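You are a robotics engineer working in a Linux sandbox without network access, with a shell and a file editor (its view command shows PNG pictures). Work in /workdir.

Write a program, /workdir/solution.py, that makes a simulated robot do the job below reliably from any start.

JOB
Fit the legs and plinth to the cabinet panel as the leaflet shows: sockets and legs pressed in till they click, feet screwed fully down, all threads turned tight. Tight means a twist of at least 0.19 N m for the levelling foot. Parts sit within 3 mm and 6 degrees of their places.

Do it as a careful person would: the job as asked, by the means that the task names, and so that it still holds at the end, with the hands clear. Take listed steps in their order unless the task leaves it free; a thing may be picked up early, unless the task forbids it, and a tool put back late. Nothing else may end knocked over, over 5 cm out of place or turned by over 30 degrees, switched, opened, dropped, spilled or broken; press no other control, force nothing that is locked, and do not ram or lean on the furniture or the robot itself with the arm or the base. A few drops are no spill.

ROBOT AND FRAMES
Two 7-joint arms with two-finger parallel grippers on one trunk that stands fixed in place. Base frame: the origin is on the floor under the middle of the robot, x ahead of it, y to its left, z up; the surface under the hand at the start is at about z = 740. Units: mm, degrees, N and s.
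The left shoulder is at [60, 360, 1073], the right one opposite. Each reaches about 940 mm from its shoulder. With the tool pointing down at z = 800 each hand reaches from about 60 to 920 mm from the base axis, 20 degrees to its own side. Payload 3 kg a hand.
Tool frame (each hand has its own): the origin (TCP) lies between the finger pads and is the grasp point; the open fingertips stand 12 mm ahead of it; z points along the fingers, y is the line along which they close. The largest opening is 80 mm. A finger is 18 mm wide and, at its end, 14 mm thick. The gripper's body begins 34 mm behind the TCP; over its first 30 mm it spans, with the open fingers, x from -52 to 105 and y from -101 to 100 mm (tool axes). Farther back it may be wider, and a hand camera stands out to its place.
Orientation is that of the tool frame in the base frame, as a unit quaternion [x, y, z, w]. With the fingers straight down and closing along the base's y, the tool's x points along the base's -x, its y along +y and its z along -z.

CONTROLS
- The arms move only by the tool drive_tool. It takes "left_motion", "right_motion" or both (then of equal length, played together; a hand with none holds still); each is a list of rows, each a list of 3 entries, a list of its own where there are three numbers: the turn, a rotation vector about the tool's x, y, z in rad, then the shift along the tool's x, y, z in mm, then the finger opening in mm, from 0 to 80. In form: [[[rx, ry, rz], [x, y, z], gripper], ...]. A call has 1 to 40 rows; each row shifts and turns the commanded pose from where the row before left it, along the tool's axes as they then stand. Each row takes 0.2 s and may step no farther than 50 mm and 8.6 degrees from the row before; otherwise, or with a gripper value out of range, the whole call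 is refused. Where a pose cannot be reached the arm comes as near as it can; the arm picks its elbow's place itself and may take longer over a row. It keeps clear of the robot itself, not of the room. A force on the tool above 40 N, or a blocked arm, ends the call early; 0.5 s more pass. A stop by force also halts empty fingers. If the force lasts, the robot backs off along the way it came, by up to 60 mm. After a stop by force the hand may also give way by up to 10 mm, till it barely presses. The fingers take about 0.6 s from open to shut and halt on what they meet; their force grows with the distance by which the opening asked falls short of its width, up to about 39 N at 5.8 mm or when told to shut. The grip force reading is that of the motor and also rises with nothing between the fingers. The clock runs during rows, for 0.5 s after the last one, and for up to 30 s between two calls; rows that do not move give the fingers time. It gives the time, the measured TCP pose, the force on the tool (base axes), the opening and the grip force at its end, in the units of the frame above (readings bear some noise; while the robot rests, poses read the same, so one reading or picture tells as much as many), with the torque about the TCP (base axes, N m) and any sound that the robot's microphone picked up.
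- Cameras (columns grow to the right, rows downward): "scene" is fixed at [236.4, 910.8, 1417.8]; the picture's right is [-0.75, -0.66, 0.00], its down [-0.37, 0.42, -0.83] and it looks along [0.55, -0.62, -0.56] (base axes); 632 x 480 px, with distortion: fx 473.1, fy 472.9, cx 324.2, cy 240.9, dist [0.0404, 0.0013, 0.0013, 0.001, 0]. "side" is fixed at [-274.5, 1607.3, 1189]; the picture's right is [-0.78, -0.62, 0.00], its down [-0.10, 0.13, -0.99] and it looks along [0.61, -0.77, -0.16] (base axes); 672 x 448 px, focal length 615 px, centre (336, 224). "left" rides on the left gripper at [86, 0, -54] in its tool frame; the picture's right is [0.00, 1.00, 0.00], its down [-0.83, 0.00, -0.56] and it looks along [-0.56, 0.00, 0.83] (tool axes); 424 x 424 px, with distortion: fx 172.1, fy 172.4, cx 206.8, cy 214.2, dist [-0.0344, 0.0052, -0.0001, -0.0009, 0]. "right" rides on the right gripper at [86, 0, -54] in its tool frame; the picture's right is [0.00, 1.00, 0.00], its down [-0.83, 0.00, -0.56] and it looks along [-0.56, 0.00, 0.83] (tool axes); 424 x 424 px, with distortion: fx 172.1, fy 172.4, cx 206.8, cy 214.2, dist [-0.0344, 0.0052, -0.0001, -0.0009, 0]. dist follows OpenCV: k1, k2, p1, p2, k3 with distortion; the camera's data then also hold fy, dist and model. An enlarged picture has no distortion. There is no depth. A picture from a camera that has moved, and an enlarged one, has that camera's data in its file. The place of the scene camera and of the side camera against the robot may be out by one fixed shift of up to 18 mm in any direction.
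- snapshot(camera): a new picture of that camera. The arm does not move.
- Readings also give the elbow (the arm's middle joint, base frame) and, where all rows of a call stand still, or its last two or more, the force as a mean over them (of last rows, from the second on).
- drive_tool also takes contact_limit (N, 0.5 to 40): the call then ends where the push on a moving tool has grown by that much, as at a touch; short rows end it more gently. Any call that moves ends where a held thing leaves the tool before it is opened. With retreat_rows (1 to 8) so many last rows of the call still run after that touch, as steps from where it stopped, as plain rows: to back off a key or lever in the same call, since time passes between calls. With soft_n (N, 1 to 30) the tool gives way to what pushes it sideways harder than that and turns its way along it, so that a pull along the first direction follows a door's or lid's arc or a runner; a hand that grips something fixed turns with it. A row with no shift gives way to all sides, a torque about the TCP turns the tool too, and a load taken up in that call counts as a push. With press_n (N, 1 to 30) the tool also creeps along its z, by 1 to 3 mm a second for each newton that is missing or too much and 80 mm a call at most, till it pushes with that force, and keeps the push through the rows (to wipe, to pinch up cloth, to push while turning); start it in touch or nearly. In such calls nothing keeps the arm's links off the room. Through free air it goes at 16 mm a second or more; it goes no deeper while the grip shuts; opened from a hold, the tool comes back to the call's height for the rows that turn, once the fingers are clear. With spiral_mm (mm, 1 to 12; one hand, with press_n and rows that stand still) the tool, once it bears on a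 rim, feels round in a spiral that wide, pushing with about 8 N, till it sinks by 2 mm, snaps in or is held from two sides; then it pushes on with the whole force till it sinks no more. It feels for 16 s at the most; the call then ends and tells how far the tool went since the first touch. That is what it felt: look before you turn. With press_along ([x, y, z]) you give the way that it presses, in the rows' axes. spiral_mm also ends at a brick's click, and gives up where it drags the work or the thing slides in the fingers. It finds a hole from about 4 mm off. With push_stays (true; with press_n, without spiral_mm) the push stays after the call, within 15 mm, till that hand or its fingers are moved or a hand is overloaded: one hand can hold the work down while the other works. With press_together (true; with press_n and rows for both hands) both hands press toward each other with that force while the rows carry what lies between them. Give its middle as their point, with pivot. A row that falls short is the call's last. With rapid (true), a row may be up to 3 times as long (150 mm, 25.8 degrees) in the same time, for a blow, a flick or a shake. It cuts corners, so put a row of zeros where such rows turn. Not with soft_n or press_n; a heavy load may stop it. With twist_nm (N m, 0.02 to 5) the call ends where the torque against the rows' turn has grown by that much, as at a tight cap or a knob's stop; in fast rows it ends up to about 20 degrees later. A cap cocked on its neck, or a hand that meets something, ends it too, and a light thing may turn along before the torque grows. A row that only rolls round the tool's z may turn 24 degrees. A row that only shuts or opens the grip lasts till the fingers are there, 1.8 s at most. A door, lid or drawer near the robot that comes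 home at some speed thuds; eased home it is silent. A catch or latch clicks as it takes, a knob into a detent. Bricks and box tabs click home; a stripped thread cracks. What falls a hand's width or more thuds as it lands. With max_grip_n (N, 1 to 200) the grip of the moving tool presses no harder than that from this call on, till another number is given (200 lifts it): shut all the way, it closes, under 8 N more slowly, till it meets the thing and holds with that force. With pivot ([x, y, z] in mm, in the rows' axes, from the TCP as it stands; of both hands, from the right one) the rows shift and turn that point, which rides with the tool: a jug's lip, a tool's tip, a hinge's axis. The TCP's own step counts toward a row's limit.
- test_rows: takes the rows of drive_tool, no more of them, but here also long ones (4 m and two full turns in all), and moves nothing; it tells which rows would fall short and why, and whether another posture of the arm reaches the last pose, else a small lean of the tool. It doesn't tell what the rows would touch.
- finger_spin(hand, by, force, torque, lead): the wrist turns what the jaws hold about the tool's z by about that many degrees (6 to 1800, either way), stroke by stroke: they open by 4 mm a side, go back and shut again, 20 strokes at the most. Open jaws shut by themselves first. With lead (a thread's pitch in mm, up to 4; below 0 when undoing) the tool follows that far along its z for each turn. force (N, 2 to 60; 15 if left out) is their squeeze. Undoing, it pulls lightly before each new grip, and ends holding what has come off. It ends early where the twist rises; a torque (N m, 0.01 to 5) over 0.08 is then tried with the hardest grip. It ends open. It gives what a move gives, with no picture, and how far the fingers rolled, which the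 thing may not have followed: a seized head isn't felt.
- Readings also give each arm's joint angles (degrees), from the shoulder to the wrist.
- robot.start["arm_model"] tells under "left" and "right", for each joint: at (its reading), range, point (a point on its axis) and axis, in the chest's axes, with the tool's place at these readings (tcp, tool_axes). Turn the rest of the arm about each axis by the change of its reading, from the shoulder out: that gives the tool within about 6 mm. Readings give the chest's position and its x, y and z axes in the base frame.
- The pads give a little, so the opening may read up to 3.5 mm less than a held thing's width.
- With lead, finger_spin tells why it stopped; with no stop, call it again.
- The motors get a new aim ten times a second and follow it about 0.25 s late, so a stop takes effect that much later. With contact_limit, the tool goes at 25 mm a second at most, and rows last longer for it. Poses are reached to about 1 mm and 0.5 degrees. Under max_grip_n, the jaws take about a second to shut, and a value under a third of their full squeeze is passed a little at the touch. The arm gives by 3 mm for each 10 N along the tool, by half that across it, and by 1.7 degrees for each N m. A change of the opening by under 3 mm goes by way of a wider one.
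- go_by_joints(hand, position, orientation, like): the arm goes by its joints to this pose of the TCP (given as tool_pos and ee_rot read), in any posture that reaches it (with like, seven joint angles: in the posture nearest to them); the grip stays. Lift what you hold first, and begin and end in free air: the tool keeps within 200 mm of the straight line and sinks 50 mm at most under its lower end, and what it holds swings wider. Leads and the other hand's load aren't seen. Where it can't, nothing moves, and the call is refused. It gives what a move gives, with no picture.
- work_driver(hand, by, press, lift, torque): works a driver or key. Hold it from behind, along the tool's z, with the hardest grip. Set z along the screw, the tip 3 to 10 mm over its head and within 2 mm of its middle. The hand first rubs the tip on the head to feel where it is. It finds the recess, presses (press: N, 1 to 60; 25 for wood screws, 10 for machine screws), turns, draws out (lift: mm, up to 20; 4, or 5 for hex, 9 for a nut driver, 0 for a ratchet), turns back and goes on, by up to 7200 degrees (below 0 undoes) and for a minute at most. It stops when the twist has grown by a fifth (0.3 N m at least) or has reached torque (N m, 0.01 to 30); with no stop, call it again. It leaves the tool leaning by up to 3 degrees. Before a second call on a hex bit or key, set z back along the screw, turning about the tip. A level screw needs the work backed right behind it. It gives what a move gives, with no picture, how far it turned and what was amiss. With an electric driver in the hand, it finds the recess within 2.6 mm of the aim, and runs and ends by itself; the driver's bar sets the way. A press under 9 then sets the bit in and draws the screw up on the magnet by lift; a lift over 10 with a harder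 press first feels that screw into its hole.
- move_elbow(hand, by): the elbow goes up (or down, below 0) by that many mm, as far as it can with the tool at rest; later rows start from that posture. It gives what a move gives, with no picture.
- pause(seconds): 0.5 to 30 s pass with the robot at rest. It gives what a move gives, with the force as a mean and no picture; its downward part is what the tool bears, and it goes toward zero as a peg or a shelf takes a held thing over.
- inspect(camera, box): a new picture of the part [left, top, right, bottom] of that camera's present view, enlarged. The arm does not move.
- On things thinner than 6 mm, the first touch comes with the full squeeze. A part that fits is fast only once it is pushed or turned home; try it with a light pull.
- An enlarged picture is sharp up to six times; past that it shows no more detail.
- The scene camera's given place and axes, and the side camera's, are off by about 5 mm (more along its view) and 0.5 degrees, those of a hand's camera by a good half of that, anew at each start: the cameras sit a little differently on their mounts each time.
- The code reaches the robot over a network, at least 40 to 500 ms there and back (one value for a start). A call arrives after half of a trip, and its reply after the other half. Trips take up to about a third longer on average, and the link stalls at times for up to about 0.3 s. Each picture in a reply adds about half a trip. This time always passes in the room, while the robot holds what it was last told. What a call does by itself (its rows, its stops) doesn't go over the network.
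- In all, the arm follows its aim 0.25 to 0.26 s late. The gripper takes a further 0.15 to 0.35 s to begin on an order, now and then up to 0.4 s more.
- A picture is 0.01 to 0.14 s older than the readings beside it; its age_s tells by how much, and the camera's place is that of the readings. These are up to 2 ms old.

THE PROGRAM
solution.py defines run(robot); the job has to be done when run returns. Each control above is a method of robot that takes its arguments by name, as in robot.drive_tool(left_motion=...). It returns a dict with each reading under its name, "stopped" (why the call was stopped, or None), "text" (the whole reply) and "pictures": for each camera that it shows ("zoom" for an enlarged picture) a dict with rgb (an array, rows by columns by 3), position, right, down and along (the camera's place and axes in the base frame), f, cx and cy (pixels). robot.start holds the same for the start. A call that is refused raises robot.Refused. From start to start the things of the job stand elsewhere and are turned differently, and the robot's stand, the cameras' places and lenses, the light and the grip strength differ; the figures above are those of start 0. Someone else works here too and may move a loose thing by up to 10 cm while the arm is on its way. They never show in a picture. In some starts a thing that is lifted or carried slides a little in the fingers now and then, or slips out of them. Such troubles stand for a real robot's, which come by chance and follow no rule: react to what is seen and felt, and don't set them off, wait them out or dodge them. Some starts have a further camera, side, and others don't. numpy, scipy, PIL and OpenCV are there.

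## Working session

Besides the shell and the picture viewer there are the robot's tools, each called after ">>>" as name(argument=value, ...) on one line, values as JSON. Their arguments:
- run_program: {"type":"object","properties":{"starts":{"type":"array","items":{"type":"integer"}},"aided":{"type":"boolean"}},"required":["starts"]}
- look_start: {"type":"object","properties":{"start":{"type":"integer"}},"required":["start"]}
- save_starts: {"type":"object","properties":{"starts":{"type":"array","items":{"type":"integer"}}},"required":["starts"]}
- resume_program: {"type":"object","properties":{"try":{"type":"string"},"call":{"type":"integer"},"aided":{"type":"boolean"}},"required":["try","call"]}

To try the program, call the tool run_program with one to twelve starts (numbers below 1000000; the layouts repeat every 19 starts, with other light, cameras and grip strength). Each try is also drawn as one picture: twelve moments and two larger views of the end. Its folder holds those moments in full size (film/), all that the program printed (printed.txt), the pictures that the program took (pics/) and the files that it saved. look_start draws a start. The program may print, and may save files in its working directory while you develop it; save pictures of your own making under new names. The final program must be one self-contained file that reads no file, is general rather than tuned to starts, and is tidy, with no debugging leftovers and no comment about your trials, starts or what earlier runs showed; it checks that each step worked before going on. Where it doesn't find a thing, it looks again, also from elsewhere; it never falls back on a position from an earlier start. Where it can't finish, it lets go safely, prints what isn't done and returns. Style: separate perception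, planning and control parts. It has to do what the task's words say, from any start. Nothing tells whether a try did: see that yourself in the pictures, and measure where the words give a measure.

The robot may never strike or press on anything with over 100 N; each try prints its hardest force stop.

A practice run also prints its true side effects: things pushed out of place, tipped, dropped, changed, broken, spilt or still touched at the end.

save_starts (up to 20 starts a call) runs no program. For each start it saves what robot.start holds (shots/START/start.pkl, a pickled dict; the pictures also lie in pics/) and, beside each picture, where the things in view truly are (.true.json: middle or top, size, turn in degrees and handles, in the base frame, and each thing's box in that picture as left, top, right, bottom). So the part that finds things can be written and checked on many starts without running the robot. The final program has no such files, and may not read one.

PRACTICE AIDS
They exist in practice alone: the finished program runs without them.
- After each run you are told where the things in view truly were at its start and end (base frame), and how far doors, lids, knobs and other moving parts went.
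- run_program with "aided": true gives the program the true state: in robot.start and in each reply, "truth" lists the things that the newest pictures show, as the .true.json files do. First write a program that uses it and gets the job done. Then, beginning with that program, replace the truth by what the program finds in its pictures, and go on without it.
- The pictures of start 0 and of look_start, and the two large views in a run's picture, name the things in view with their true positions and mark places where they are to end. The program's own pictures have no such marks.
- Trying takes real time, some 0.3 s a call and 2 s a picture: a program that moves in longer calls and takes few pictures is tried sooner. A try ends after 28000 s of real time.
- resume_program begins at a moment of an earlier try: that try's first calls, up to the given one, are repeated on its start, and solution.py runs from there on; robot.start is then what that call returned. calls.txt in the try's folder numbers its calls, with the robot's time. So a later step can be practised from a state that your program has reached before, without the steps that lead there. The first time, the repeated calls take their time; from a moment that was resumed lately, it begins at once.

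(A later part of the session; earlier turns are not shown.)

```bash
cd /workdir; cat dev/src/c_plan.py
```

```text
# ======================================================================================
# Planning
# ======================================================================================

FINGERS_DOWN = np.diag([-1.0, 1.0, -1.0])
FINGERTIP = 12.1
WORK_X, WORK_Y = 690.0, 200.0
CAMERA_PLACE = np.array([86.0, 0.0, -54.0])
HAND_SHAPE = Shape("hand", [Box((-52, -101, -110), (45, 101, -34)), Box((45, -28, -90), (106, 28, -34)),
                            Cylinder(88, -175, -110), Cylinder(60, -260, -175)])
LEG_SPACE = Shape("leg space", [Cylinder(33, -150, 5)])
HAND = HAND_SHAPE.surface(12)
HAND_PROFILE = cv2.convexHull(HAND[:, [0, 2]].astype(np.float32))[:, 0]
GRASP_ROOM, CARRY_ROOM, TRAVEL_ROOM = 7.0, 11.0, 22.0
NEARLY_UPRIGHT = 35.0


def tool_pose(position, yaw, lean=(0, 0, 0)):
    """Fingers down and the camera behind the heading yaw, then leant by a level rotation vector."""
    return Pose(position, turn(lean) @ turn(UP * yaw) @ FINGERS_DOWN)


def attitude(tool):
    """The yaw and the lean that tool_pose takes to give this pose."""
    lean = swing(-UP, tool.R[:, 2])
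    return bearing(-(turn(-lean) @ tool.R)[:, 0]), lean


def leaning(yaw, angle):
    """The lean that points the fingertips toward the heading yaw."""
    return heading(yaw - 90) * angle


def viewpoint(reach, target, yaw, height, lean=0.0):
    """A tool pose whose camera, height above the target, has it well clear of the fingers."""
    camera = target + UP * height - heading(yaw) * height * np.tan(np.radians(20 + lean))
    for _ in range(3):
        yaw, lean = bearing(target - camera), np.degrees(np.arctan2(apart(target, camera), height)) - 20
        tool = tool_pose((0, 0, 0), yaw, leaning(yaw, lean))
        tool = reach.pulled_in(tool.shifted(camera - tool(CAMERA_PLACE)))
        camera = tool(CAMERA_PLACE)
    return tool


class Reach:
    """What one arm can reach: its wrist stays within an arm's length and within its range of roll."""

    LENGTH, WRIST_BACK, WRIST_ASIDE = 716.0, 207.0, 88.0

    def __init__(self, start, side):
        model = start["arm_model"][side]
        self.shoulder = np.array(start["chest position"]) + np.array(model["point"][0]) @ np.array(start["chest axes"])
        low, high = model["range"][6]
        self.mirror = 1 if side == "left" else -1
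        self.roll_middle = (low + high) / 2 * self.mirror
        self.roll_range = (high - low) / 2

    def wrist(self, tool):
        along = tool.R[:, 2]
        point = tool.p - along * self.WRIST_BACK
        inward = self.shoulder - point
        inward -= along * (inward @ along)
        return point + inward / np.linalg.norm(inward) * self.WRIST_ASIDE

    def slack(self, tool):
        return self.LENGTH - np.linalg.norm(self.wrist(tool) - self.shoulder)

    def roll(self, tool):
        """The wrist's roll, from the middle of its range."""
        return wrap(attitude(tool)[0] - bearing(tool.p - self.shoulder) - self.roll_middle)

    def easy_posture(self, tool):
        """Rough joint angles for this pose with the elbow up and no joint wound round."""
        return [-self.mirror * bearing(tool.p - self.shoulder), 20, 0, 95, 0, 60,
                self.mirror * (self.roll(tool) + self.roll_middle)]

    def allows(self, tool, slack=0.0):
        return self.slack(tool) >= slack and abs(self.roll(tool)) < self.roll_range - 20

    def pulled_in(self, tool):
        """The nearest pose at the same height that is within the arm's length."""
        inward = heading(bearing(self.shoulder - tool.p))
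        for _ in range(20):
            if self.slack(tool) >= 0:
                break
            tool = tool.shifted(inward * (0.5 - self.slack(tool)))
        return tool

    def between(self, start, end, step, angle_step):
        """Poses from start (left out) to end, with the wrist rolling the way that its range allows."""
        (yaw0, lean0), (yaw1, lean1) = attitude(start), attitude(end)
        expected = self.roll(end) - self.roll(start) + wrap(bearing(end.p - self.shoulder) - bearing(start.p - self.shoulder))
        change = wrap(yaw1 - yaw0)
        if abs(change) > 25:
            change += 360 * round((expected - change) / 360)
        angle = np.hypot(change, np.linalg.norm(lean1 - lean0)) * 1.05
        count = int(max(1, np.ceil(np.linalg.norm(end.p - start.p) / step), np.ceil(angle / angle_step)))
        return [tool_pose(start.p + (end.p - start.p) * t, yaw0 + change * t, lean0 + (lean1 - lean0) * t)
                for t in np.arange(1, count + 1) / count]


@dataclass(eq=False)
class Thing:
    shape: Shape
    pose: Pose

    def distance(self, points):
        return self.shape.whole.distance(self.pose.inverse()(points))

    @property
    def points(self):
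        return self.pose(self.shape.whole.points)

    @property
    def middle(self):
        return self.pose(-UP * SPECS[self.shape].length / 2)


class Bench:
    """What is known of the table: the panel, the parts on it, the loose parts and the racks."""

    def __init__(self):
        self.panel = None
        self.fitted = {}
        self.loose = []
        self.racks = []

    @property
    def table(self):
        return self.panel.p[2] - PANEL_THICKNESS if self.panel else TABLE

    def seat(self, shape, station):
        """Where a part belongs; a clip's head and the plinth's brackets face each other."""
        height = UP * SPECS[shape].seated
        if shape is PLINTH:
            return self.panel * Pose.level(height + [0, PLINTH_OFFSET, 0], 180)
        return self.panel * Pose.level(STATIONS[station] + height, 90 if shape is CLIP else 0)

    def plinth_spot(self):
        """Where the plinth stands out of the way, beyond its stand."""
        stand = self.racks[-1].pose
        return Pose.level((stand.p[0], stand.p[1] - 150, self.table + SPECS[PLINTH].length), stand.yaw)

    def on_panel(self, point):
        return PANEL.distance(self.panel.inverse()(point) * [1, 1, 0] - UP) < 0

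    def floor(self, points):
        """The height of the table or the panel under each point."""
        inside = (abs(self.panel.inverse()(points)[..., :2]) < PANEL.solids[0].high[:2] - 2).all(-1)
        return self.table + inside * PANEL_THICKNESS

    def lacking(self, held):
        """The parts of the kit that are neither fitted, nor held, nor known to lie somewhere."""
        known = [shape for shape, _ in self.fitted] + [thing.shape for thing in self.loose + held]
        return [shape for shape, count in KIT.items() for _ in range(count - known.count(shape))]

    def assembly(self):
        return [Thing(PANEL, self.panel)] + [Thing(shape, self.panel * place) for (shape, _), place in self.fitted.items()]

    def assembly_shape(self):
        """The panel with its parts and its empty holes as one shape."""
        solids, lines = list(PANEL.solids), []
        for (shape, _), place in self.fitted.items():
            if shape in (SOCKET, LEG, FOOT):
                solids += [solid.shifted(place.p) for solid in shape.solids]
        for station, centre in enumerate(STATIONS):
            if (SOCKET, station) not in self.fitted:
                lines += [line + centre for line in HOLE_PAIR.lines]
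        return Shape("panel", solids, lines, 360)

    def mark_fitted(self, shape, station):
        self.fitted[shape, station] = self.panel.inverse() * self.seat(shape, station)

    def finished(self):
        """The space that the legs will take up."""
        return [Thing(LEG_SPACE, self.seat(FOOT, station)) for station in range(len(STATIONS))]

    def fixtures(self):
        return self.racks + (self.assembly() if self.panel else [])

    def obstacles(self, *without):
        return [thing for thing in self.loose + self.fixtures() if thing not in without]

    def add(self, shape, pose):
        """Note a loose part; one that stands is made level, and hidden pegs follow the rack or socket they are in."""
        if shape is CLIP and pose.tilt > 90:
            pose = pose * Pose(-UP * SPECS[CLIP].length, turn([180, 0, 0]))
        thing = Thing(shape, pose)
        if pose.tilt < 3:
            middle, yaw = thing.middle, pose.yaw
            tip = pose(-UP * (SPECS[shape].length - 4))
            holder = next((other for other in self.fixtures() if other.distance(tip) < 0), None)
            if holder and shape is LEG:
                yaw = holder.pose.yaw
            elif holder in self.racks and shape is SOCKET:
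                yaw = holder.pose.yaw + 90 + wrap(yaw - holder.pose.yaw, 90)
            thing.pose = Pose.level(middle + UP * SPECS[shape].length / 2, yaw)
        self.loose.append(thing)


def row_of(things, shape):
    """A level frame along the row in which the parts of this shape stand, and the row's half length."""
    points = np.array([thing.pose.p for thing in things if thing.shape is shape])
    ends = max(itertools.combinations(points, 2), key=lambda pair: apart(*pair))
    return Pose.level((ends[0] + ends[1]) / 2, wrap(bearing(ends[1] - ends[0]), 180)), apart(*ends) / 2


def racks_under(things, table):
    """The racks of the sockets and the legs, and the plinth's stand."""
    (sockets, socket_span), (legs, leg_span) = row_of(things, SOCKET), row_of(things, LEG)
    racks = [(sockets, socket_span + 34, 32, 18), (legs, leg_span + 27, 22, 25)]
    racks += [(thing.pose, 77, 32, 26) for thing in things if thing.shape is PLINTH]
    return [Thing(Shape("rack", [block(x, y, -height, 0)]), Pose((*pose.p[:2], table + height), pose.R))
            for pose, x, y, height in racks]


@functools.cache
def finger_points(opening):
    half = opening / 2
    finger = np.vstack([Box((-9, half, -12), (9, half + 14, 12)).surface(6),
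                        Box((-12, half, -34), (12, half + 26, -14)).surface(8)])
    return np.vstack([finger, finger * [1, -1, 1]])


def arm_points(reach, tool):
    """Points on the hand, the wrist and the forearm."""
    wrist = reach.wrist(tool)
    along = (reach.shoulder - wrist) / np.linalg.norm(reach.shoulder - wrist)
    girth = np.array([np.cross(along, UP) * a - UP * b for a, b in ((0, 65), (50, 45), (-50, 45), (68, 0), (-68, 0))])
    return np.vstack([tool(HAND), *(wrist + along * s + girth for s in range(-30, 240, 15))])


def clearance(points, things, table, cap):
    """How far the points stay from the things and the table, up to cap."""
    nearest = min(cap, points[:, 2].min() - table)
    for thing in things:
        close = points[points[:, 2] < thing.points[:, 2].max() + max(nearest, 0) + 1]
        if len(close):
            nearest = min(nearest, thing.distance(close).min())
    return nearest


def safe_height(points, things, table, room):
    """The least lift, which may be negative, that keeps the points room away from the things and the table."""
    lift = table + room - points[:, 2].min()
    while (gap := clearance(points + UP * lift, things, table, room)) < room - 1:
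        lift += max(room - gap, 3)
    return lift


def plan_route(reach, start, goal, opening, load, things, table):
    """Waypoints up, across and down. An empty hand keeps one height; a load is kept as low as the way allows."""
    poses = [start] + (reach.between(start, goal, 14, 7) if load else reach.between(start, goal, 30, 8))
    heights = []
    for pose in poses:
        hand = np.vstack([arm_points(reach, pose), pose(finger_points(round(opening)))])
        lift = safe_height(hand, things, table, CARRY_ROOM + 5 if load else TRAVEL_ROOM)
        if load:
            swaying = np.vstack([pose(load.points) + sway for sway in circle(9, 0, 4)])
            lift = max(lift, safe_height(swaying, things, table, CARRY_ROOM))
        heights.append(pose.p[2] + lift)
    heights[0], heights[-1] = max(heights[0], start.p[2]), max(heights[-1], goal.p[2])
    index = np.arange(len(poses))
    heights = (np.array(heights) - (28 if load else 0) * abs(index[:, None] - index)).max(1)
    route = [reach.pulled_in(pose.raised(height - pose.p[2])) for pose, height in zip(poses, heights)]
    return (route if load else [route[0], route[-1]]) + [goal]


def between_pads(shape, place):
    """Where the closing pads bring a part that lay at place in the tool frame."""
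    across = bearing(place.R[1])
    if shape in (SOCKET, PLINTH):
        across -= wrap(across, 90)
    place = Pose(R=turn(swing(place.R @ heading(across), (0, 1, 0)))) * place
    return place.shifted([0, -place.p[1], 0])


class Grasp:
    """A way to take a thing. It can then be let go in the attitude release, and comes to rest at the tilt rest."""

    def __init__(self, thing, tool, width=None, opening=None, final=False):
        spec, place = SPECS[thing.shape], tool.inverse() * thing.pose
        self.thing, self.tool, self.final = thing, tool, final
        self.width, self.opening = width or spec.width, opening or spec.opening
        self.load = Thing(thing.shape, between_pads(thing.shape, place))
        self.overhang = max(0.0, -place(thing.shape.points)[:, 2].min())
        self.release, self.rest = tool * self.load.pose, 0.0
        if final:
            self.release = self.release.turned(-swing(UP, self.release.R[:, 2]))

    def moved(self, pose):
        """The same grasp on the thing at another pose."""
        tool = pose * self.thing.pose.inverse() * self.tool
        return Grasp(Thing(self.thing.shape, pose), tool, self.width, self.opening, self.final)

    def back(self, gap):
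        """The tool drawn back along its axis till the TCP is gap from the thing."""
        return self.tool.shifted(-self.tool.R[:, 2] * (self.overhang + gap))

    def in_reach(self, reach, slack=0.0):
        return reach.allows(self.tool, slack) and reach.allows(self.back(48), -2)

    def room(self, reach, things, table):
        """How far the hand stays from the things on its way in; the fingers may come 5 mm nearer."""
        tools = (self.tool, self.back(17), self.back(48))
        fingers = np.vstack([tool(finger_points(self.opening)) for tool in tools])
        arm = np.vstack([arm_points(reach, tool) for tool in tools[::2]])
        return min(clearance(fingers, things, table, 15) + 5, clearance(arm, things, table, 20))


def upright_grasps(reach, thing, final):
    """Groups of grasps from the thing's top, the least leant first; a final grasp is one that can also fit it."""
    shape, pose = thing.shape, thing.pose
    point, tilt = pose(-UP * SPECS[shape].depth), swing(UP, pose.R[:, 2])
    outward, facing = bearing(point - reach.shoulder), pose.turned(-tilt).yaw
    if shape is FOOT:
        yaws = [outward + offset for offset in range(0, 360, 15)]
    elif shape is CLIP:
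        yaws = [facing + side + offset for offset in (0, -20, 20, -40, 40) for side in ((0,) if final else (0, 180))]
    else:
        yaws = [facing + offset for offset in range(0, 360, 90 if shape is LEG else 180)]
    for angle in (0, 1.5, 3, 4.5) if shape in (SOCKET, LEG) else (0,):
        yield [Grasp(thing, tool_pose(point, yaw, tilt).turned(leaning(outward, angle)), final=final) for yaw in yaws]
    if not final:
        for angle, short in [(angle, 0) for angle in range(5, 45, 6)] + [(42, 4), (48, 4), (48, 8)]:
            tools = [tool_pose(point, yaw, leaning(yaw, sign * angle)) for yaw in yaws for sign in (-1, 1)]
            yield [Grasp(thing, tool.shifted(-tool.R[:, 2] * short)) for tool in tools]


def depth_below(profile, leans):
    """How far points (tool x and z) reach below the TCP at each lean about the closing line."""
    return (profile @ [np.sin(np.radians(leans)), np.cos(np.radians(leans))]).max(0)


def plan_release(grasp):
    """Choose the attitude, as near upright as the table allows the hand, in which to let go; gives its cost."""
    load, tilts = grasp.load, np.arange(-180, 180)
    leans = wrap(np.degrees(np.arctan2(-load.pose.R[0, 2], -load.pose.R[2, 2])) + tilts)
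    floor = depth_below(load.points[:, [0, 2]], leans)
    tips = depth_below(np.array([[-9, FINGERTIP], [9, FINGERTIP]]), leans)
    free = (abs(leans) < 65) & (depth_below(HAND_PROFILE, leans) < floor - GRASP_ROOM - 1) & (tips < floor - 3)
    for rest, least, most in SPECS[load.shape].rests:
        costs = np.where(free & (abs(tilts) >= least) & (abs(tilts) <= most),
                         10 * rest + 2 * abs(abs(tilts) - rest) + abs(leans) / 2, np.inf)
        if costs.min() < np.inf:
            yaw = attitude(grasp.tool)[0]
            grasp.release = tool_pose((0, 0, 0), yaw, leaning(yaw, leans[costs.argmin()])) * load.pose
            grasp.rest = rest
            return costs.min()
    return np.inf


def righting_grasps(thing, table, rolls=(0, -12, 12, -22, 22)):
    """Groups of grasps on a thing that has toppled; those that turn it farthest toward upright come first."""
    shape, pose = thing.shape, thing.pose
    if shape is SOCKET:
        yaws = [bearing(axis) + side for axis in pose.R.T[:2] if abs(axis[2]) < 0.72 for side in (-90, 90)]
    elif 20 < pose.tilt < 160:
        yaws = [bearing(pose.R[:, 2]) + side for side in (0, 180)]
    else:
        yaws, rolls = range(0, 360, 20), (0,)
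    rated = []
    for yaw, lean, roll in itertools.product(yaws, range(-60, 61, 5), rolls):
        pointing = tool_pose((0, 0, 0), yaw, leaning(yaw, lean) + leaning(yaw + 90, roll))
        for (depth, width), short in itertools.product(SPECS[shape].pinches, (0, 4, 8)):
            tool = pointing.shifted(pose(-UP * depth) - pointing.R[:, 2] * short)
            if (HAND @ tool.R[2]).min() + tool.p[2] < table + GRASP_ROOM:
                continue
            grasp = Grasp(thing, tool, width, width + 20)
            shut = np.vstack([finger_points(width + 3), rectangle(50, 0, -32), circle(10, -32, 4)])
            if grasp.load.distance(shut).min() > 0 and thing.distance(tool(finger_points(grasp.opening))).min() > 2:
                twist = (tool * grasp.load.pose).angle_to(pose)
                off_middle = abs(depth - SPECS[shape].length / 2)
                cost = plan_release(grasp) + abs(lean) / 2 + abs(roll) + 2 * twist + 2 * short + off_middle / 2
                rated += [(cost // 8, grasp)] if cost < np.inf else []
    rated.sort(key=lambda entry: entry[0])
    return [[grasp for _, grasp in group] for _, group in itertools.groupby(rated, lambda entry: entry[0])]


def grasp_groups(reach, thing, table, final):
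    if final:
        return upright_grasps(reach, thing, True) if thing.pose.tilt < NEARLY_UPRIGHT else []
    return upright_grasps(reach, thing, False) if thing.pose.tilt < 1 else righting_grasps(thing, table)


def free_grasps(reach, groups, things, table):
    """Of each group, the grasp within reach that has the most room and turns the wrist least."""
    for group in groups:
        rated = []
        for grasp in group:
            room = grasp.room(reach, things, table) if grasp.in_reach(reach) else 0
            if room > GRASP_ROOM:
                skew = abs(wrap(grasp.load.pose.yaw, 180)) if grasp.thing.shape is CLIP else 0
                rated.append((room - abs(reach.roll(grasp.tool) + reach.roll_middle) / 30 - skew / 5, grasp))
        if rated:
            yield max(rated, key=lambda entry: entry[0])[1]


def plan_grasp(reach, thing, things, table, final=True):
    return next(free_grasps(reach, grasp_groups(reach, thing, table, final), things, table), None)


def tool_for(reach, seat, load):
    """The tool pose that puts the load on its seat, turned as its symmetry and the wrist allow best."""
    period = {SOCKET: 180, LEG: 90, FOOT: 15}.get(load.shape, 360)
    options = [seat * Pose.level((0, 0, 0), yaw) * load.pose.inverse() for yaw in range(0, 360, period)]
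    options = [tool for tool in options if reach.allows(tool, -1)]
    return min(options, key=lambda tool: tool.angle_to(tool_pose(tool.p, 0)), default=None)


def plan_pinch(reach, bench, station, skew):
    """A leaning tool pose whose closing fingers turn the clip on this leg from skew toward its place, or None."""
    seat, goal = bench.seat(CLIP, station), skew - np.clip(skew, -30, 30)
    things = [thing for thing in bench.obstacles() if thing.shape is not CLIP]
    for yaw in sorted(range(-90, 91, 5), key=lambda yaw: abs(yaw - (goal + skew) / 2)):
        head = (CLIP_REACH, (CLIP_REACH - 1) * np.sin(np.radians(goal - yaw)), -2)
        tool = seat * Pose.level((0, 0, 0), yaw) * tool_pose(head, 180, leaning(180, 45))
        if (max(abs(yaw - skew), abs(yaw - goal)) < 48 and reach.allows(tool, 0)
                and clearance(arm_points(reach, tool), things, bench.table, 10) > 5):
            return tool
    return None


def on_table(shape, pose, spot):
    """The pose shifted so that the part stands on the table with its middle over the spot."""
    thing = Thing(shape, pose)
    return pose.shifted(spot - [*thing.middle[:2], thing.points[:, 2].min()])


def free_spots(bench, things, near_y, near_x):
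    """Points on the table that are clear of the things, the roomiest and handiest first."""
    rack_y = max(rack.pose.p[1] for rack in bench.racks)
    spots = np.array([(x, y, bench.table) for x in np.arange(near_x, WORK_X + 100, 20)
                      for y in np.arange(-330, rack_y + 280, 20)])
    room = np.min([thing.distance(spots + UP * 5) for thing in things], 0)
    cost = -np.minimum(room, 115) + abs(spots[:, 0] - near_x - 50) / 5 + abs(spots[:, 1] - near_y) / 50
    return [spots[index] for index in np.argsort(cost) if room[index] > 50]


def plan_spot(carrier, grasp, reaches, bench, reserved):
    """A pose on the table, off the reserved space, at which to let go so that the next grasp has room."""
    shape, table, fetcher = grasp.thing.shape, bench.table, reaches[0]
    things = bench.obstacles(grasp.thing)
    later = things + bench.finished() * (shape in (CLIP, FOOT))
    carried = Grasp(Thing(shape, grasp.release), grasp.release * grasp.load.pose.inverse(), grasp.width, grasp.opening)
    tilt = swing(UP, grasp.release.R[:, 2])
    resting = on_table(shape, grasp.release.turned(tilt * (grasp.rest / max(grasp.release.tilt, 1e-6) - 1)), UP * table)
    toppled = grasp.rest > NEARLY_UPRIGHT
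    onward = [option for group in (righting_grasps(Thing(shape, resting), table, (0,)) if toppled else [])
              for option in group if option.rest < grasp.rest][:24]
    for spot in free_spots(bench, things + list(reserved), grasp.tool.p[1], WORK_X - (50 if grasp.rest else 100)):
        if not toppled and not fetcher.allows(tool_pose(spot + UP * SPECS[shape].length, 0), 12):
            continue
        for yaw in (0, 30, -30, 60, -60, 90, -90, 120, -120, 150, -150, 180):
            placing = carried.moved(on_table(shape, grasp.release.turned(UP * yaw), spot))
            if not (placing.in_reach(carrier, 5) and carrier.allows(placing.tool.raised(60))
                    and placing.room(carrier, things, -np.inf) > 14):
                continue
            left = Thing(shape, on_table(shape, resting.turned(UP * yaw), spot))
            if toppled:
                options = [option.moved(left.pose) for option in onward]
                if any(option.in_reach(reach, 12) and option.room(reach, things, -np.inf) > 16
                       for option in options for reach in reaches):
                    return placing.thing.pose
            elif plan_grasp(fetcher, left, later, table):
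                return placing.thing.pose
    return None


def plan_relay(reaches, thing, bench, reserved):
    """(reach, grasp, pose to let go at) that brings the thing nearest to where the first arm can fit it, or None."""
    things, plans = bench.obstacles(thing), []
    for reach, final in ((reaches[0], True), (reaches[1], False), (reaches[0], False)):
        groups = grasp_groups(reach, thing, bench.table, final)
        for grasp in itertools.islice(free_grasps(reach, groups, things, bench.table), 3):
            placed = plan_spot(reach, grasp, reaches, bench, reserved)
            if placed:
                plans.append((reach, grasp, placed))
                break
        if plans and plans[-1][1].rest == 0:
            break
    return min(plans, key=lambda plan: plan[1].rest, default=None)


def in_the_way(reaches, thing, bench):
    """The fewest loose things that have to go before a hand can take this one, or None if that does not help."""
    others, best = [other for other in bench.loose if other is not thing and apart(other.pose.p, thing.pose.p) < 400], None
    for reach in reaches:
        groups = grasp_groups(reach, thing, bench.table, False)
        for grasp in free_grasps(reach, groups, bench.fixtures(), bench.table):
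            blockers = [other for other in others if grasp.room(reach, [other], bench.table) <= GRASP_ROOM]
            best = blockers if best is None or len(blockers) < len(best) else best
    return best


def shut_in(reaches, bench):
    """The loose clips and feet that no hand could take, in any order, once the legs stand."""
    stuck = [thing for thing in bench.loose if thing.shape in (CLIP, FOOT)]
    fixed = bench.fixtures() + bench.finished()
    for thing in sorted(stuck, key=lambda thing: thing.pose.p[0]) * 2:
        others = [other for other in stuck if other is not thing]
        if thing in stuck and any(plan_grasp(reach, thing, fixed + others, bench.table, False) for reach in reaches[::-1]):
            stuck = others
    return stuck


def panel_path(start, end, pivot_x):
    """Panel poses: slide to the place where it is turned, turn, slide on."""
    spot = np.array([pivot_x, end.p[1], start.p[2]])
    change = wrap(end.yaw - start.yaw)
    stops = [(start.p, 0.0), (spot, 0.0), (spot, change), (end.p, change)]
    poses = []
    for (p0, yaw0), (p1, yaw1) in zip(stops, stops[1:]):
        count = int(max(np.ceil(apart(p0, p1) / 8), np.ceil(abs(yaw1 - yaw0) / 3)))
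        poses += [Pose.level(p0 + (p1 - p0) * t, start.yaw + yaw0 + (yaw1 - yaw0) * t)
                  for t in np.arange(1, count + 1) / max(count, 1)]
    return poses


def work_pose(bench):
    """Where the left hand reaches all four legs upright and the right hand the plinth's edge."""
    rack_edge = min(rack.pose.p[1] - 32 for rack in bench.racks if rack.pose.p[1] > bench.panel.p[1])
    return Pose.level((WORK_X, min(WORK_Y, rack_edge - np.hypot(150, 120) - 10), bench.panel.p[2]), 180)


@dataclass
class Drag:
    station: int
    handle: Pose
    pivot_x: float
    path: list
    blockers: list


def plan_drag(reach, bench, stations):
    """How to pull the panel to its work pose by a socket, with the fewest loose parts in the way."""
    height = SPECS[SOCKET].seated - SPECS[SOCKET].depth
    goal, rim, best = work_pose(bench), PANEL.surface(9), None
    for pivot_x in np.linspace(goal.p[0], bench.panel.p[0] + 30, 7):
        path = panel_path(bench.panel, goal, pivot_x)
        swept = np.vstack([pose(rim[rim[:, 2] == -9]) for pose in path])
        gaps = [thing.distance(swept).min() for thing in bench.loose]
        blockers = [thing for thing, gap in zip(bench.loose, gaps) if gap < 9]
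        for station, yaw in itertools.product(stations, (0, 180)):
            handle = tool_pose(STATIONS[station] + UP * height, yaw)
            if all(reach.allows(pose * handle, 8) for pose in path):
                roll = max(abs(reach.roll(pose * handle)) for pose in path)
                cost = 100 * len(blockers) - min([gap for gap in gaps if gap >= 9] + [25]) + roll / 20
                if best is None or cost < best[0]:
                    best = cost, Drag(station, handle, pivot_x, path, blockers)
```

```bash
cd /workdir; ls runs | tail -15; cat dev/sum.sh; cat dev/ctx.sh; cat dev/ed.py; grep -n "the plinth" runs/031_start132/log.txt | head; awk '/===== the plinth/{f=1} f' runs/031_start132/log.txt | cut -c1-230 | head -90
```

```text
028_start129
029_start124
030_start9
031_start130
031_start131
031_start132
031_start133
031_start134
031_start135
031_start136
031_start137
031_start138
031_start139
031_start140
031_start141
#!/bin/bash
for d in /workdir/runs/$1_start*; do echo "== ${d##*_start} $(grep -h 'VERDICT' $d/log.txt | cut -c9-) $(grep -h '^END' $d/log.txt | cut -c4-)"; grep -n -B1 '!!!!!' $d/log.txt | grep -v 'All parts\|^--' | grep '!!!!!' | cut -c1-110; done
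#!/bin/bash
# ctx.sh RUN PATTERN before after [maxcount]
grep -m ${5:-9} -B$3 -A$4 -- "$2" /workdir/runs/$1/log.txt | cut -c1-${W:-170}
def sub(p,a,b):
    s=open(p).read(); assert s.count(a)==1,(p,a,s.count(a)); open(p,'w').write(s.replace(a,b))
def between(p,a,b,new):
    s=open(p).read(); i=s.index(a); j=s.index(b,i) if b else len(s); open(p,'w').write(s[:i]+new+s[j:])
A,B,C,D,E=[f'/workdir/dev/src/{n}.py' for n in 'a_base b_perc c_plan d_ctrl e_job'.split()]
H='/workdir/dev/hooks.py'
515:===== the plinth call 494 clock 1457.2 cpu 163
===== the plinth call 494 clock 1457.2 cpu 163
 495 l n27 [794.1 104.2 977.5] y90 l10.0 e[0.5 0.2 0.9] a0.2 F[0.5 0.  0.2] w0.0 j[21,57,0,-10] 
 496   locate clip [794.01 133.91 805.78] d[-0.18  2.54  0.  ] yaw-91.4 dang1.3 tilt0.0 q0.43 est-true [-1.19  0.91 -0.22] yaw -1.4 truetilt 0
 497 l n8 [584.1 104.5 977.5] y90 l10.0 e[1.1 1.7 0.8] a0.2 F[ 0.1 -0.8 -0.6] w0.0 j[51,15,-25,-3] 
 498   locate clip [583.99 131.56 805.78] d[-0.2  -0.13  0.  ] yaw-89.2 dang0.9 tilt0.0 q0.48 est-true [-0.9  -0.44 -0.22] yaw 0.8 truetilt 0
   PICK right plinth [ 731. -211.  816.] final
 499 l n18 [ 600.  700. 1040.] y-0 l0.0 e[-1.5 -0.4  0. ] a0.2 F[ 0.1  0.1 -1. ] w0.0 j[7,23,-45,18] 
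 500 r n12 [ 730.8 -210.7  933.9] y-0 l0.0 e[0.  0.6 0.1] a0.2 F[-0.2 -0.3  0.3] w49.3 j[49,42,-46,34] 
 501   locate plinth [ 730.76 -209.8   885.91] d[-0.03  0.92  0.  ] yaw-0.5 dang0.1 tilt0.0 q0.68 est-true [-1.21  0.2  -0.09] yaw -0.5 truetilt 0
 502 r n3 [ 730.8 -209.8  913.9] y-1 l0.0 e[0.  0.6 0.2] a0.2 F[-1.   0.3  0.4] w49.3 j[48,44,-45,34] 
 503 r n3 [ 730.8 -209.8  902.9] y-1 l0.0 e[ 0.2  0.3 -0.2] a0.2 F[ 0.9 -0.3  0.8] w49.3 j[49,45,-45,36] 
 504 r n7 [ 730.8 -209.8  869.9] y-1 l0.0 e[0.6 0.7 0.5] a0.3 F[ 0.1  0.2 -0.9] w49.3 j[47,48,-43,38] 6 
 505 r n2 [ 730.8 -209.8  869.9] y-1 l0.0 e[ 0.6  0.3 -0. ] a0.3 F[ 0.  -0.7 -0.1] w11.7 j[48,48,-43,38] 
 506 r n3 [ 730.8 -209.8  889.9] y-1 l0.0 e[-0.2  0.3 -0.6] a0.3 F[-0.3  0.2 -3.8] w11.7 j[48,46,-44,37] 
 507   locate_held plinth [ 731.99 -209.01  904.84] d[1.99 0.55 0.03] yaw-1.1 dang0.5 tilt0.2 q0.80 est-true [ 1.01  0.27 -1.15] yaw -0.1 truetilt 0
 508 r n21 [690.5  54.7 912.3] y1 l0.2 e[0.  0.3 1.9] a0.3 F[ 1.1 -0.8 -2.9] w11.7 j[59,55,-41,35] 4 
 509 l n16 [ 687.4  274.3 1064. ] y-89 l30.0 e[ 0.4  0.2 -1.4] a0.2 F[-0.4 -0.1 -0.4] w0.0 j[17,16,-19,38] 
   watch [689.29  54.93 930.2 ] [-0.61 -0.    0.49] [ 0.   -0.36 -0.  ] est-true [-1.31  0.2   0.22] yaw -0.2 truetilt 0
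 511 r n3 [690.8  74.7 911.8] y1 l0.1 e[-0.7  0.2 -0.1] a0.2 F[ 0.2  0.8 -2.7] w11.7 j[58,58,-40,35] 
 512 r n2 [690.7  80.7 911.8] y1 l0.1 e[-0.4 -0.6 -0.2] a0.2 F[ 0.4  0.4 -3.1] w11.7 j[58,58,-39,35] 
 513 r n2 [690.6  84.7 911.8] y1 l0.1 e[-0.2 -0.   0.3] a0.2 F[-0.2 -0.9 -3.7] w11.7 j[57,59,-39,35] 
   watch [689.49  84.66 928.14] [0.24 0.   0.03] [-0.   -0.07 -0.  ] est-true [-1.29 -0.2   0.14] yaw -0.3 truetilt 0
 515 r n2 [690.3  90.7 909.7] y1 l0.2 e[-0.  -0.6 -0.4] a0.3 F[-0.3 -1.2 -2.4] w11.7 j[57,60,-39,35] 
 516 r n20 [690.3  90.7 879.7] y1 l0.2 e[ 0.7 -0.4  2.4] a0.4 F[-0.3 -1.8 -1.7] w11.7 j[56,62,-38,35] 6 row 20 (right hand): CONTACT
   watch [689.94  90.39 898.28] [-0.16  0.    0.15] [ 0.   -0.18  0.  ] est-true [-1.61 -0.03  0.27] yaw 0.5 truetilt 0
 518 r n2 [690.5  89.8 882.1] y1 l0.2 e[ 0.7 -0.4  0. ] a0.2 F[ 0.1  0.6 -2.7] w11.7 j[56,62,-38,35] 
 519 r n2 [690.5  89.8 882.1] y1 l0.2 e[ 0.7 -0.4 -0.9] a0.2 F[ 0.1 -0.  -0.3] w29.9 j[56,62,-38,35] 
 520 r n5 [690.7  89.8 932.1] y1 l0.2 e[ 0.4  0.3 -0.1] a0.2 F[ 0.4  0.1 -0.5] w29.9 j[56,58,-38,33] 
   watch [690.37  89.76 898.53] [0.89 0.02 0.76] [ 0.   -0.47 -0.  ] est-true [-1.09  0.76  0.54] yaw -0.4 truetilt 0
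 522 l n16 [ 600.  700. 1040.] y-0 l0.0 e[-0.8  0.8 -0.6] a0.2 F[ 0.5  0.6 -0.9] w0.0 j[5,22,-43,17] 
 523 r n6 [ 690.7   89.8 1000. ] y1 l0.2 e[ 0.7 -0.4 -0.5] a0.2 F[-0.4  0.4  0.4] w29.9 j[54,55,-38,31] 
 524 r n16 [ 690. -480. 1040.] y0 l0.0 e[0.4 0.3 1.2] a0.3 F[ 0.1 -0.2  0.3] w29.9 j[37,28,-56,25] 
!!!!! All parts are fitted.
VERDICT socket:4 1.4 tube:4 1.4 clip:2 2.2 foot:4 2.3 cabinet_plinth:1 3.0 clip yaws [3, 2]
END call 524 clock 1539.4 cpu 182
```

```bash
cd /workdir; cat dev/hooks.py; cat dev/build.py
```

```text
# ---------------- development hooks ----------------
import time as _time, pickle as _pickle, traceback as _tb
np.set_printoptions(suppress=True, precision=2, linewidth=250)
_LOG = open('log.txt', 'w'); _S = dict(n=0, clock=0, truth=[], job=None, k=0)
def _log(*a): print(*a, file=_LOG, flush=True)
class _Robot:
    def __init__(s, r): s.r = r; s.start = r.start; s.Refused = r.Refused
    def __getattr__(s, name):
        def call(**k):
            r = getattr(s.r, name)(**k); _S['n'] += 1; _S['clock'] = r.get('clock', _S['clock']); _S['reply'] = r
            if r.get('truth') and name in ('snapshot', 'inspect'): _S['truth'] = r['truth']
            if name == 'finger_spin': _log('   spin', r['stopped'], [l for l in r['text'].split('\n') if l.startswith(('fingers', 'strokes', 'heard'))], r['left_tool_pos'])
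            return r
        return call
_drive = Arm.drive
def _d(self, poses, **k):
    _S['drv'] = 1
    try: return _drive(self, poses, **k)
    finally:
        r = _S['reply']; g = poses[-1]; y, l = attitude(g)
        _log(f"{_S['n']:4d} {self.side[0]} n{len(poses)} {g.p.round(1)} y{y:.0f} l{np.linalg.norm(l):.1f} e{(self.pose.p - g.p).round(1)} a{self.pose.angle_to(g):.1f} F{self.force.round(1)} w{self.width} j{self.joints[[0,1,2,4]].round().astype(int).tolist()}".replace(', ', ','), *k.values(), (r['stopped'] or '').replace('the force on the tool changed by as much as was asked','CONTACT').replace('stopped in ','').split(';')[0][:70], *[l for l in r['text'].split('\n') if l.startswith('heard')])
Arm.drive = _d
def _true(shape, pose):
    n = {'leg': 'tube', 'panel': 'panel', 'plinth': 'cabinet plinth'}.get(shape.name, shape.name)
    T = [t for t in _S['truth'] if n in t['name']]
    if not T: return ''
    c = pose({'clip': [8, 0, -9], 'plinth': [0, 3, -70], 'panel': [0, 0, -9]}.get(shape.name, -UP * SPECS[shape].length / 2 if shape in SPECS else np.zeros(3)))
    t = min(T, key=lambda t: np.linalg.norm(c - t['centre']))
    return f"est-true {c - t['centre']} yaw {wrap(pose.yaw - t['yaw'], 90):.1f} truetilt {t['tilt']}"
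def _wrapfit(name):
    f = globals()[name]
    def g(shape, guess, views, *a, **k):
        p, q = f(shape, guess, views, *a, **k)
        if not _S.get('quiet'):
            _log(f"{_S['n']:4d}   {name} {shape.name} {p.p} d{p.p - guess.p} yaw{p.yaw:.1f} dang{p.angle_to(guess):.1f} tilt{p.tilt:.1f} q{q:.2f}", _true(shape, p))
            vs = views if isinstance(views, list) else [views]
            _pickle.dump(dict(n=_S['n'], shape=shape.name, guess=(guess.p, guess.R), pose=(p.p, p.R), q=q, cam=(vs[-1].camera.p, vs[-1].camera.R), screens=[(s.name, x.p, x.R) for s, x in vs[-1].screens], width=_S["job"].left.width if _S["job"] else 80), _FITS); _FITS.flush()
        return p, q
    globals()[name] = g
_FITS = open('fits.pkl', 'wb')
_wrapfit('locate'); _wrapfit('locate_held')
_wp = Job.watch_plinth
def _w(self, g):
    p = _wp(self, g); _log('   watch', p.p, p.p - g.p, Rotation.from_matrix(p.R @ g.R.T).as_rotvec(degrees=True), _true(PLINTH, p)); return p
Job.watch_plinth = _w
def _quiet(name):
    f = globals()[name]
    def g(*a, **k):
        _S['quiet'] = True
        try: return f(*a, **k)
        finally: _S['quiet'] = False
    globals()[name] = g
_quiet('sight_holes')
_cal = calibrate
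def calibrate(*a):
    m, p, e = _cal(*a); _log('   calibrate', len(a[1]), m.p, Rotation.from_matrix(m.R).as_rotvec(degrees=True), p.p, round(p.yaw, 2), round(e, 2)); return m, p, e
_steps = Job.steps
def _state(job):
    P = lambda p: (p.p, p.R); T = lambda t: t and (t.shape.name, P(t.pose), t.shape.solids[0].low if t.shape.name == 'rack' else 0); b = job.bench
    return dict(panel=b.panel and P(b.panel), fitted=[(s.name, k, P(p)) for (s, k), p in b.fitted.items()], loose=[T(t) for t in b.loose], racks=[T(t) for t in b.racks],
                arms={a.side: (P(a.aim), P(a.mount), a.opening, T(a.load)) for a in (job.left, job.right)}, n=_S['n'])
def _st(self):
    _S['job'] = self
    if _RESUME: _restore(self, _RESUME)
    for name, step in _steps(self):
        if _RESUME and _RESUME['step']:
            if name != _RESUME['step']: continue
            _RESUME['step'] = None
        if name == _STOP: return
        yield name, step
_att = Job.attempt
def _at(self, name, step):
    _log('=====', name, 'call', _S['n'], 'clock', _S['clock'], 'cpu', round(_time.process_time()))
    _pickle.dump((name, _state(self)), _STATES); _STATES.flush()
    return _att(self, name, step)
Job.attempt = _at
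_STATES = open('states.pkl', 'wb')
Job.steps = _st
def _restore(job, st):
    SH = {s.name: s for s in SPECS}; P = lambda p: Pose(*p); b = job.bench
    T = lambda t: t and Thing(SH[t[0]] if t[0] != 'rack' else Shape('rack', [block(-t[2][0], -t[2][1], t[2][2], 0) if np.ndim(t[2]) else block(t[2], 32, -26, 0)]), P(t[1]))
    _S['n'] = st['n'] + 2
    b.panel = P(st['panel']); b.fitted = {(SH[s], k): P(p) for s, k, p in st['fitted']}; b.loose = [T(t) for t in st['loose']]; b.racks = [T(t) for t in st['racks']]
    for a in (job.left, job.right):
        aim, m, a.opening, load = st['arms'][a.side]; a.aim, a.mount, a.load = P(aim), P(m), T(load); assert not load
def _truth():
    r = _S['robot'].r.snapshot(camera='scene'); _S['n'] += 1; _S['all'] = r.get('truth', [])
    _log('   TRUTH', *[f"{t['name'].split()[-1]}{[int(c) for c in t['centre']]}y{t['yaw']:.0f}t{t['tilt']:.0f}".replace(' ', '') for t in r.get('truth', [])])
_sa = Job.take_stock
def _wd(self):
    _S['job'] = self; _truth(); _sa(self); _log('   stock', *[f"{t.shape.name}{t.pose.p.round().astype(int)}y{t.pose.yaw:.0f}t{t.pose.tilt:.0f}" for t in self.bench.loose])
Job.take_stock = _wd
_DUMP = open('views.pkl', 'wb')
def _dump(kind, shape, views, **more):
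    V = [dict(png=cv2.imencode('.png', v.rgb.astype(np.uint8))[1], given=(v.given.p, v.given.R), cam=(v.camera.p, v.camera.R), f=v.focal, c=v.centre, dist=v.dist, tool=(v.screens[0][1].p, v.screens[0][1].R), screens=[(s.name, x.p, x.R) for s, x in v.screens[1:]]) for v in views]
    _pickle.dump(dict(kind=kind, n=_S['n'], shape=shape.name, views=V, state=_state(_S['job']), truth=_S.get('all'), **more), _DUMP); _DUMP.flush()
_str = strays
def strays(*a):
    r = _str(*a); _dump('strays', a[0], a[1]); _log('   STRAYS', a[0].name, *[p.round() for p in r]); return r
_fnd = Tumbled.find
def _fn(self, near):
    p, q = _fnd(self, near); _dump('tumbled', next(s for s in SPECS if s.whole is self.shape), self.views, near=near); _log('   TUMBLED', self.shape.name, p(self.middle), 'tilt', round(p.tilt, 1), 'q', round(q, 2), _true(next(s for s in SPECS if s.whole is self.shape), p)); return p, q
Tumbled.find = _fn
_plr = plan_relay
def plan_relay(reaches, thing, *a):
    t0 = _time.process_time(); r = _plr(reaches, thing, *a)
    d = lambda t: f"y{attitude(t)[0]:.0f} l{np.linalg.norm(attitude(t)[1]):.0f}"
    _log('   RELAY', thing.shape.name, thing.middle.round(), f't{thing.pose.tilt:.0f}', r and ('LR'[reaches.index(r[0])], d(r[1].tool), r[1].width, '->', r[2].p.round().tolist(), d(r[2] * r[1].load.pose.inverse()), round(r[2].tilt), r[1].rest), f'{_time.process_time() - t0:.0f}s'); return r
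_unw = Arm.unwind
def _un(self):
    j = self.joints; _unw(self); _log('   UNWIND', self.side, j, self.joints, self.pose.p)
Arm.unwind = _un
_pck = Job.pick
def _pk(self, arm, g):
    _log('   PICK', arm.side, g.thing.shape.name, g.thing.middle.round(), 'final' * g.final); return _pck(self, arm, g)
Job.pick = _pk
import builtins as _bi
def print(*a, **k):
    _bi.print(*a, **k)
    if 'file' not in k: _bi.print('!!!!!', *a, file=_LOG, flush=True)
def _verdict():
    T = _S['robot'].r.snapshot(camera='scene').get('truth')
    if not T: return
    pan = next(t for t in T if 'panel' in t['name']); P = Pose.level(np.add(pan['centre'], [0, 0, 9]), pan['yaw']).inverse(); out = []
    for key, places in dict(socket=STATIONS + [0, 0, 9.7], tube=STATIONS + [0, 0, 72], clip=STATIONS[2:] + [0, 8, 39], foot=STATIONS + [0, 0, 127.5], cabinet_plinth=np.array([[0, 102, 70]])).items():
        Q = np.array([P(t['centre']) for t in T if key.replace('_', ' ') in t['name']]).reshape(-1, 3)
        out.append(f"{key}:{len(Q)} " + (f"{np.linalg.norm(Q[:, None] - places, axis=2).min(1).max():.1f}" if len(Q) else ''))
    _log('VERDICT', *out, 'clip yaws', [round(wrap(t['yaw'] - pan['yaw'] - 90)) for t in T if 'clip' in t['name']])
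_run = run
def run(robot):
    _S['robot'] = _Robot(robot)
    try: _run(_S['robot'])
    except Exception: _log(_tb.format_exc()); _bi.print(_tb.format_exc()[-150:])
    try: _verdict()
    except Exception: _log(_tb.format_exc())
    _log('END call', _S['n'], 'clock', _S['clock'], 'cpu', round(_time.process_time()))
"""build.py [final] | [stop=NAME] [resume=RUN:STEP] [extra=FILE]"""
import sys,glob,pickle,base64
src=''.join(open(f).read() for f in sorted(glob.glob('/workdir/dev/src/[a-y]_*.py')))
o=dict(a.split('=',1) for a in sys.argv[1:] if '=' in a)
if 'final' not in sys.argv:
    res='None'
    if 'resume' in o:
        run,step=o['resume'].split(':'); f=open(f'/workdir/runs/{run}/states.pkl','rb')
        while True:
            name,st=pickle.load(f)
            if name==step: break
        st['step']=step; print('resume at call',st['n'])
        res='__import__("pickle").loads(__import__("base64").b64decode(%r))'%base64.b64encode(pickle.dumps(st))
    if 'extra' in o: src+='\n'+open(o['extra']).read()
    src+=f'\n_STOP={o.get("stop")!r}\n_RESUME={res}\n'+open('/workdir/dev/hooks.py').read()
open('/workdir/solution.py','w').write(src); compile(src,'s','exec')
```

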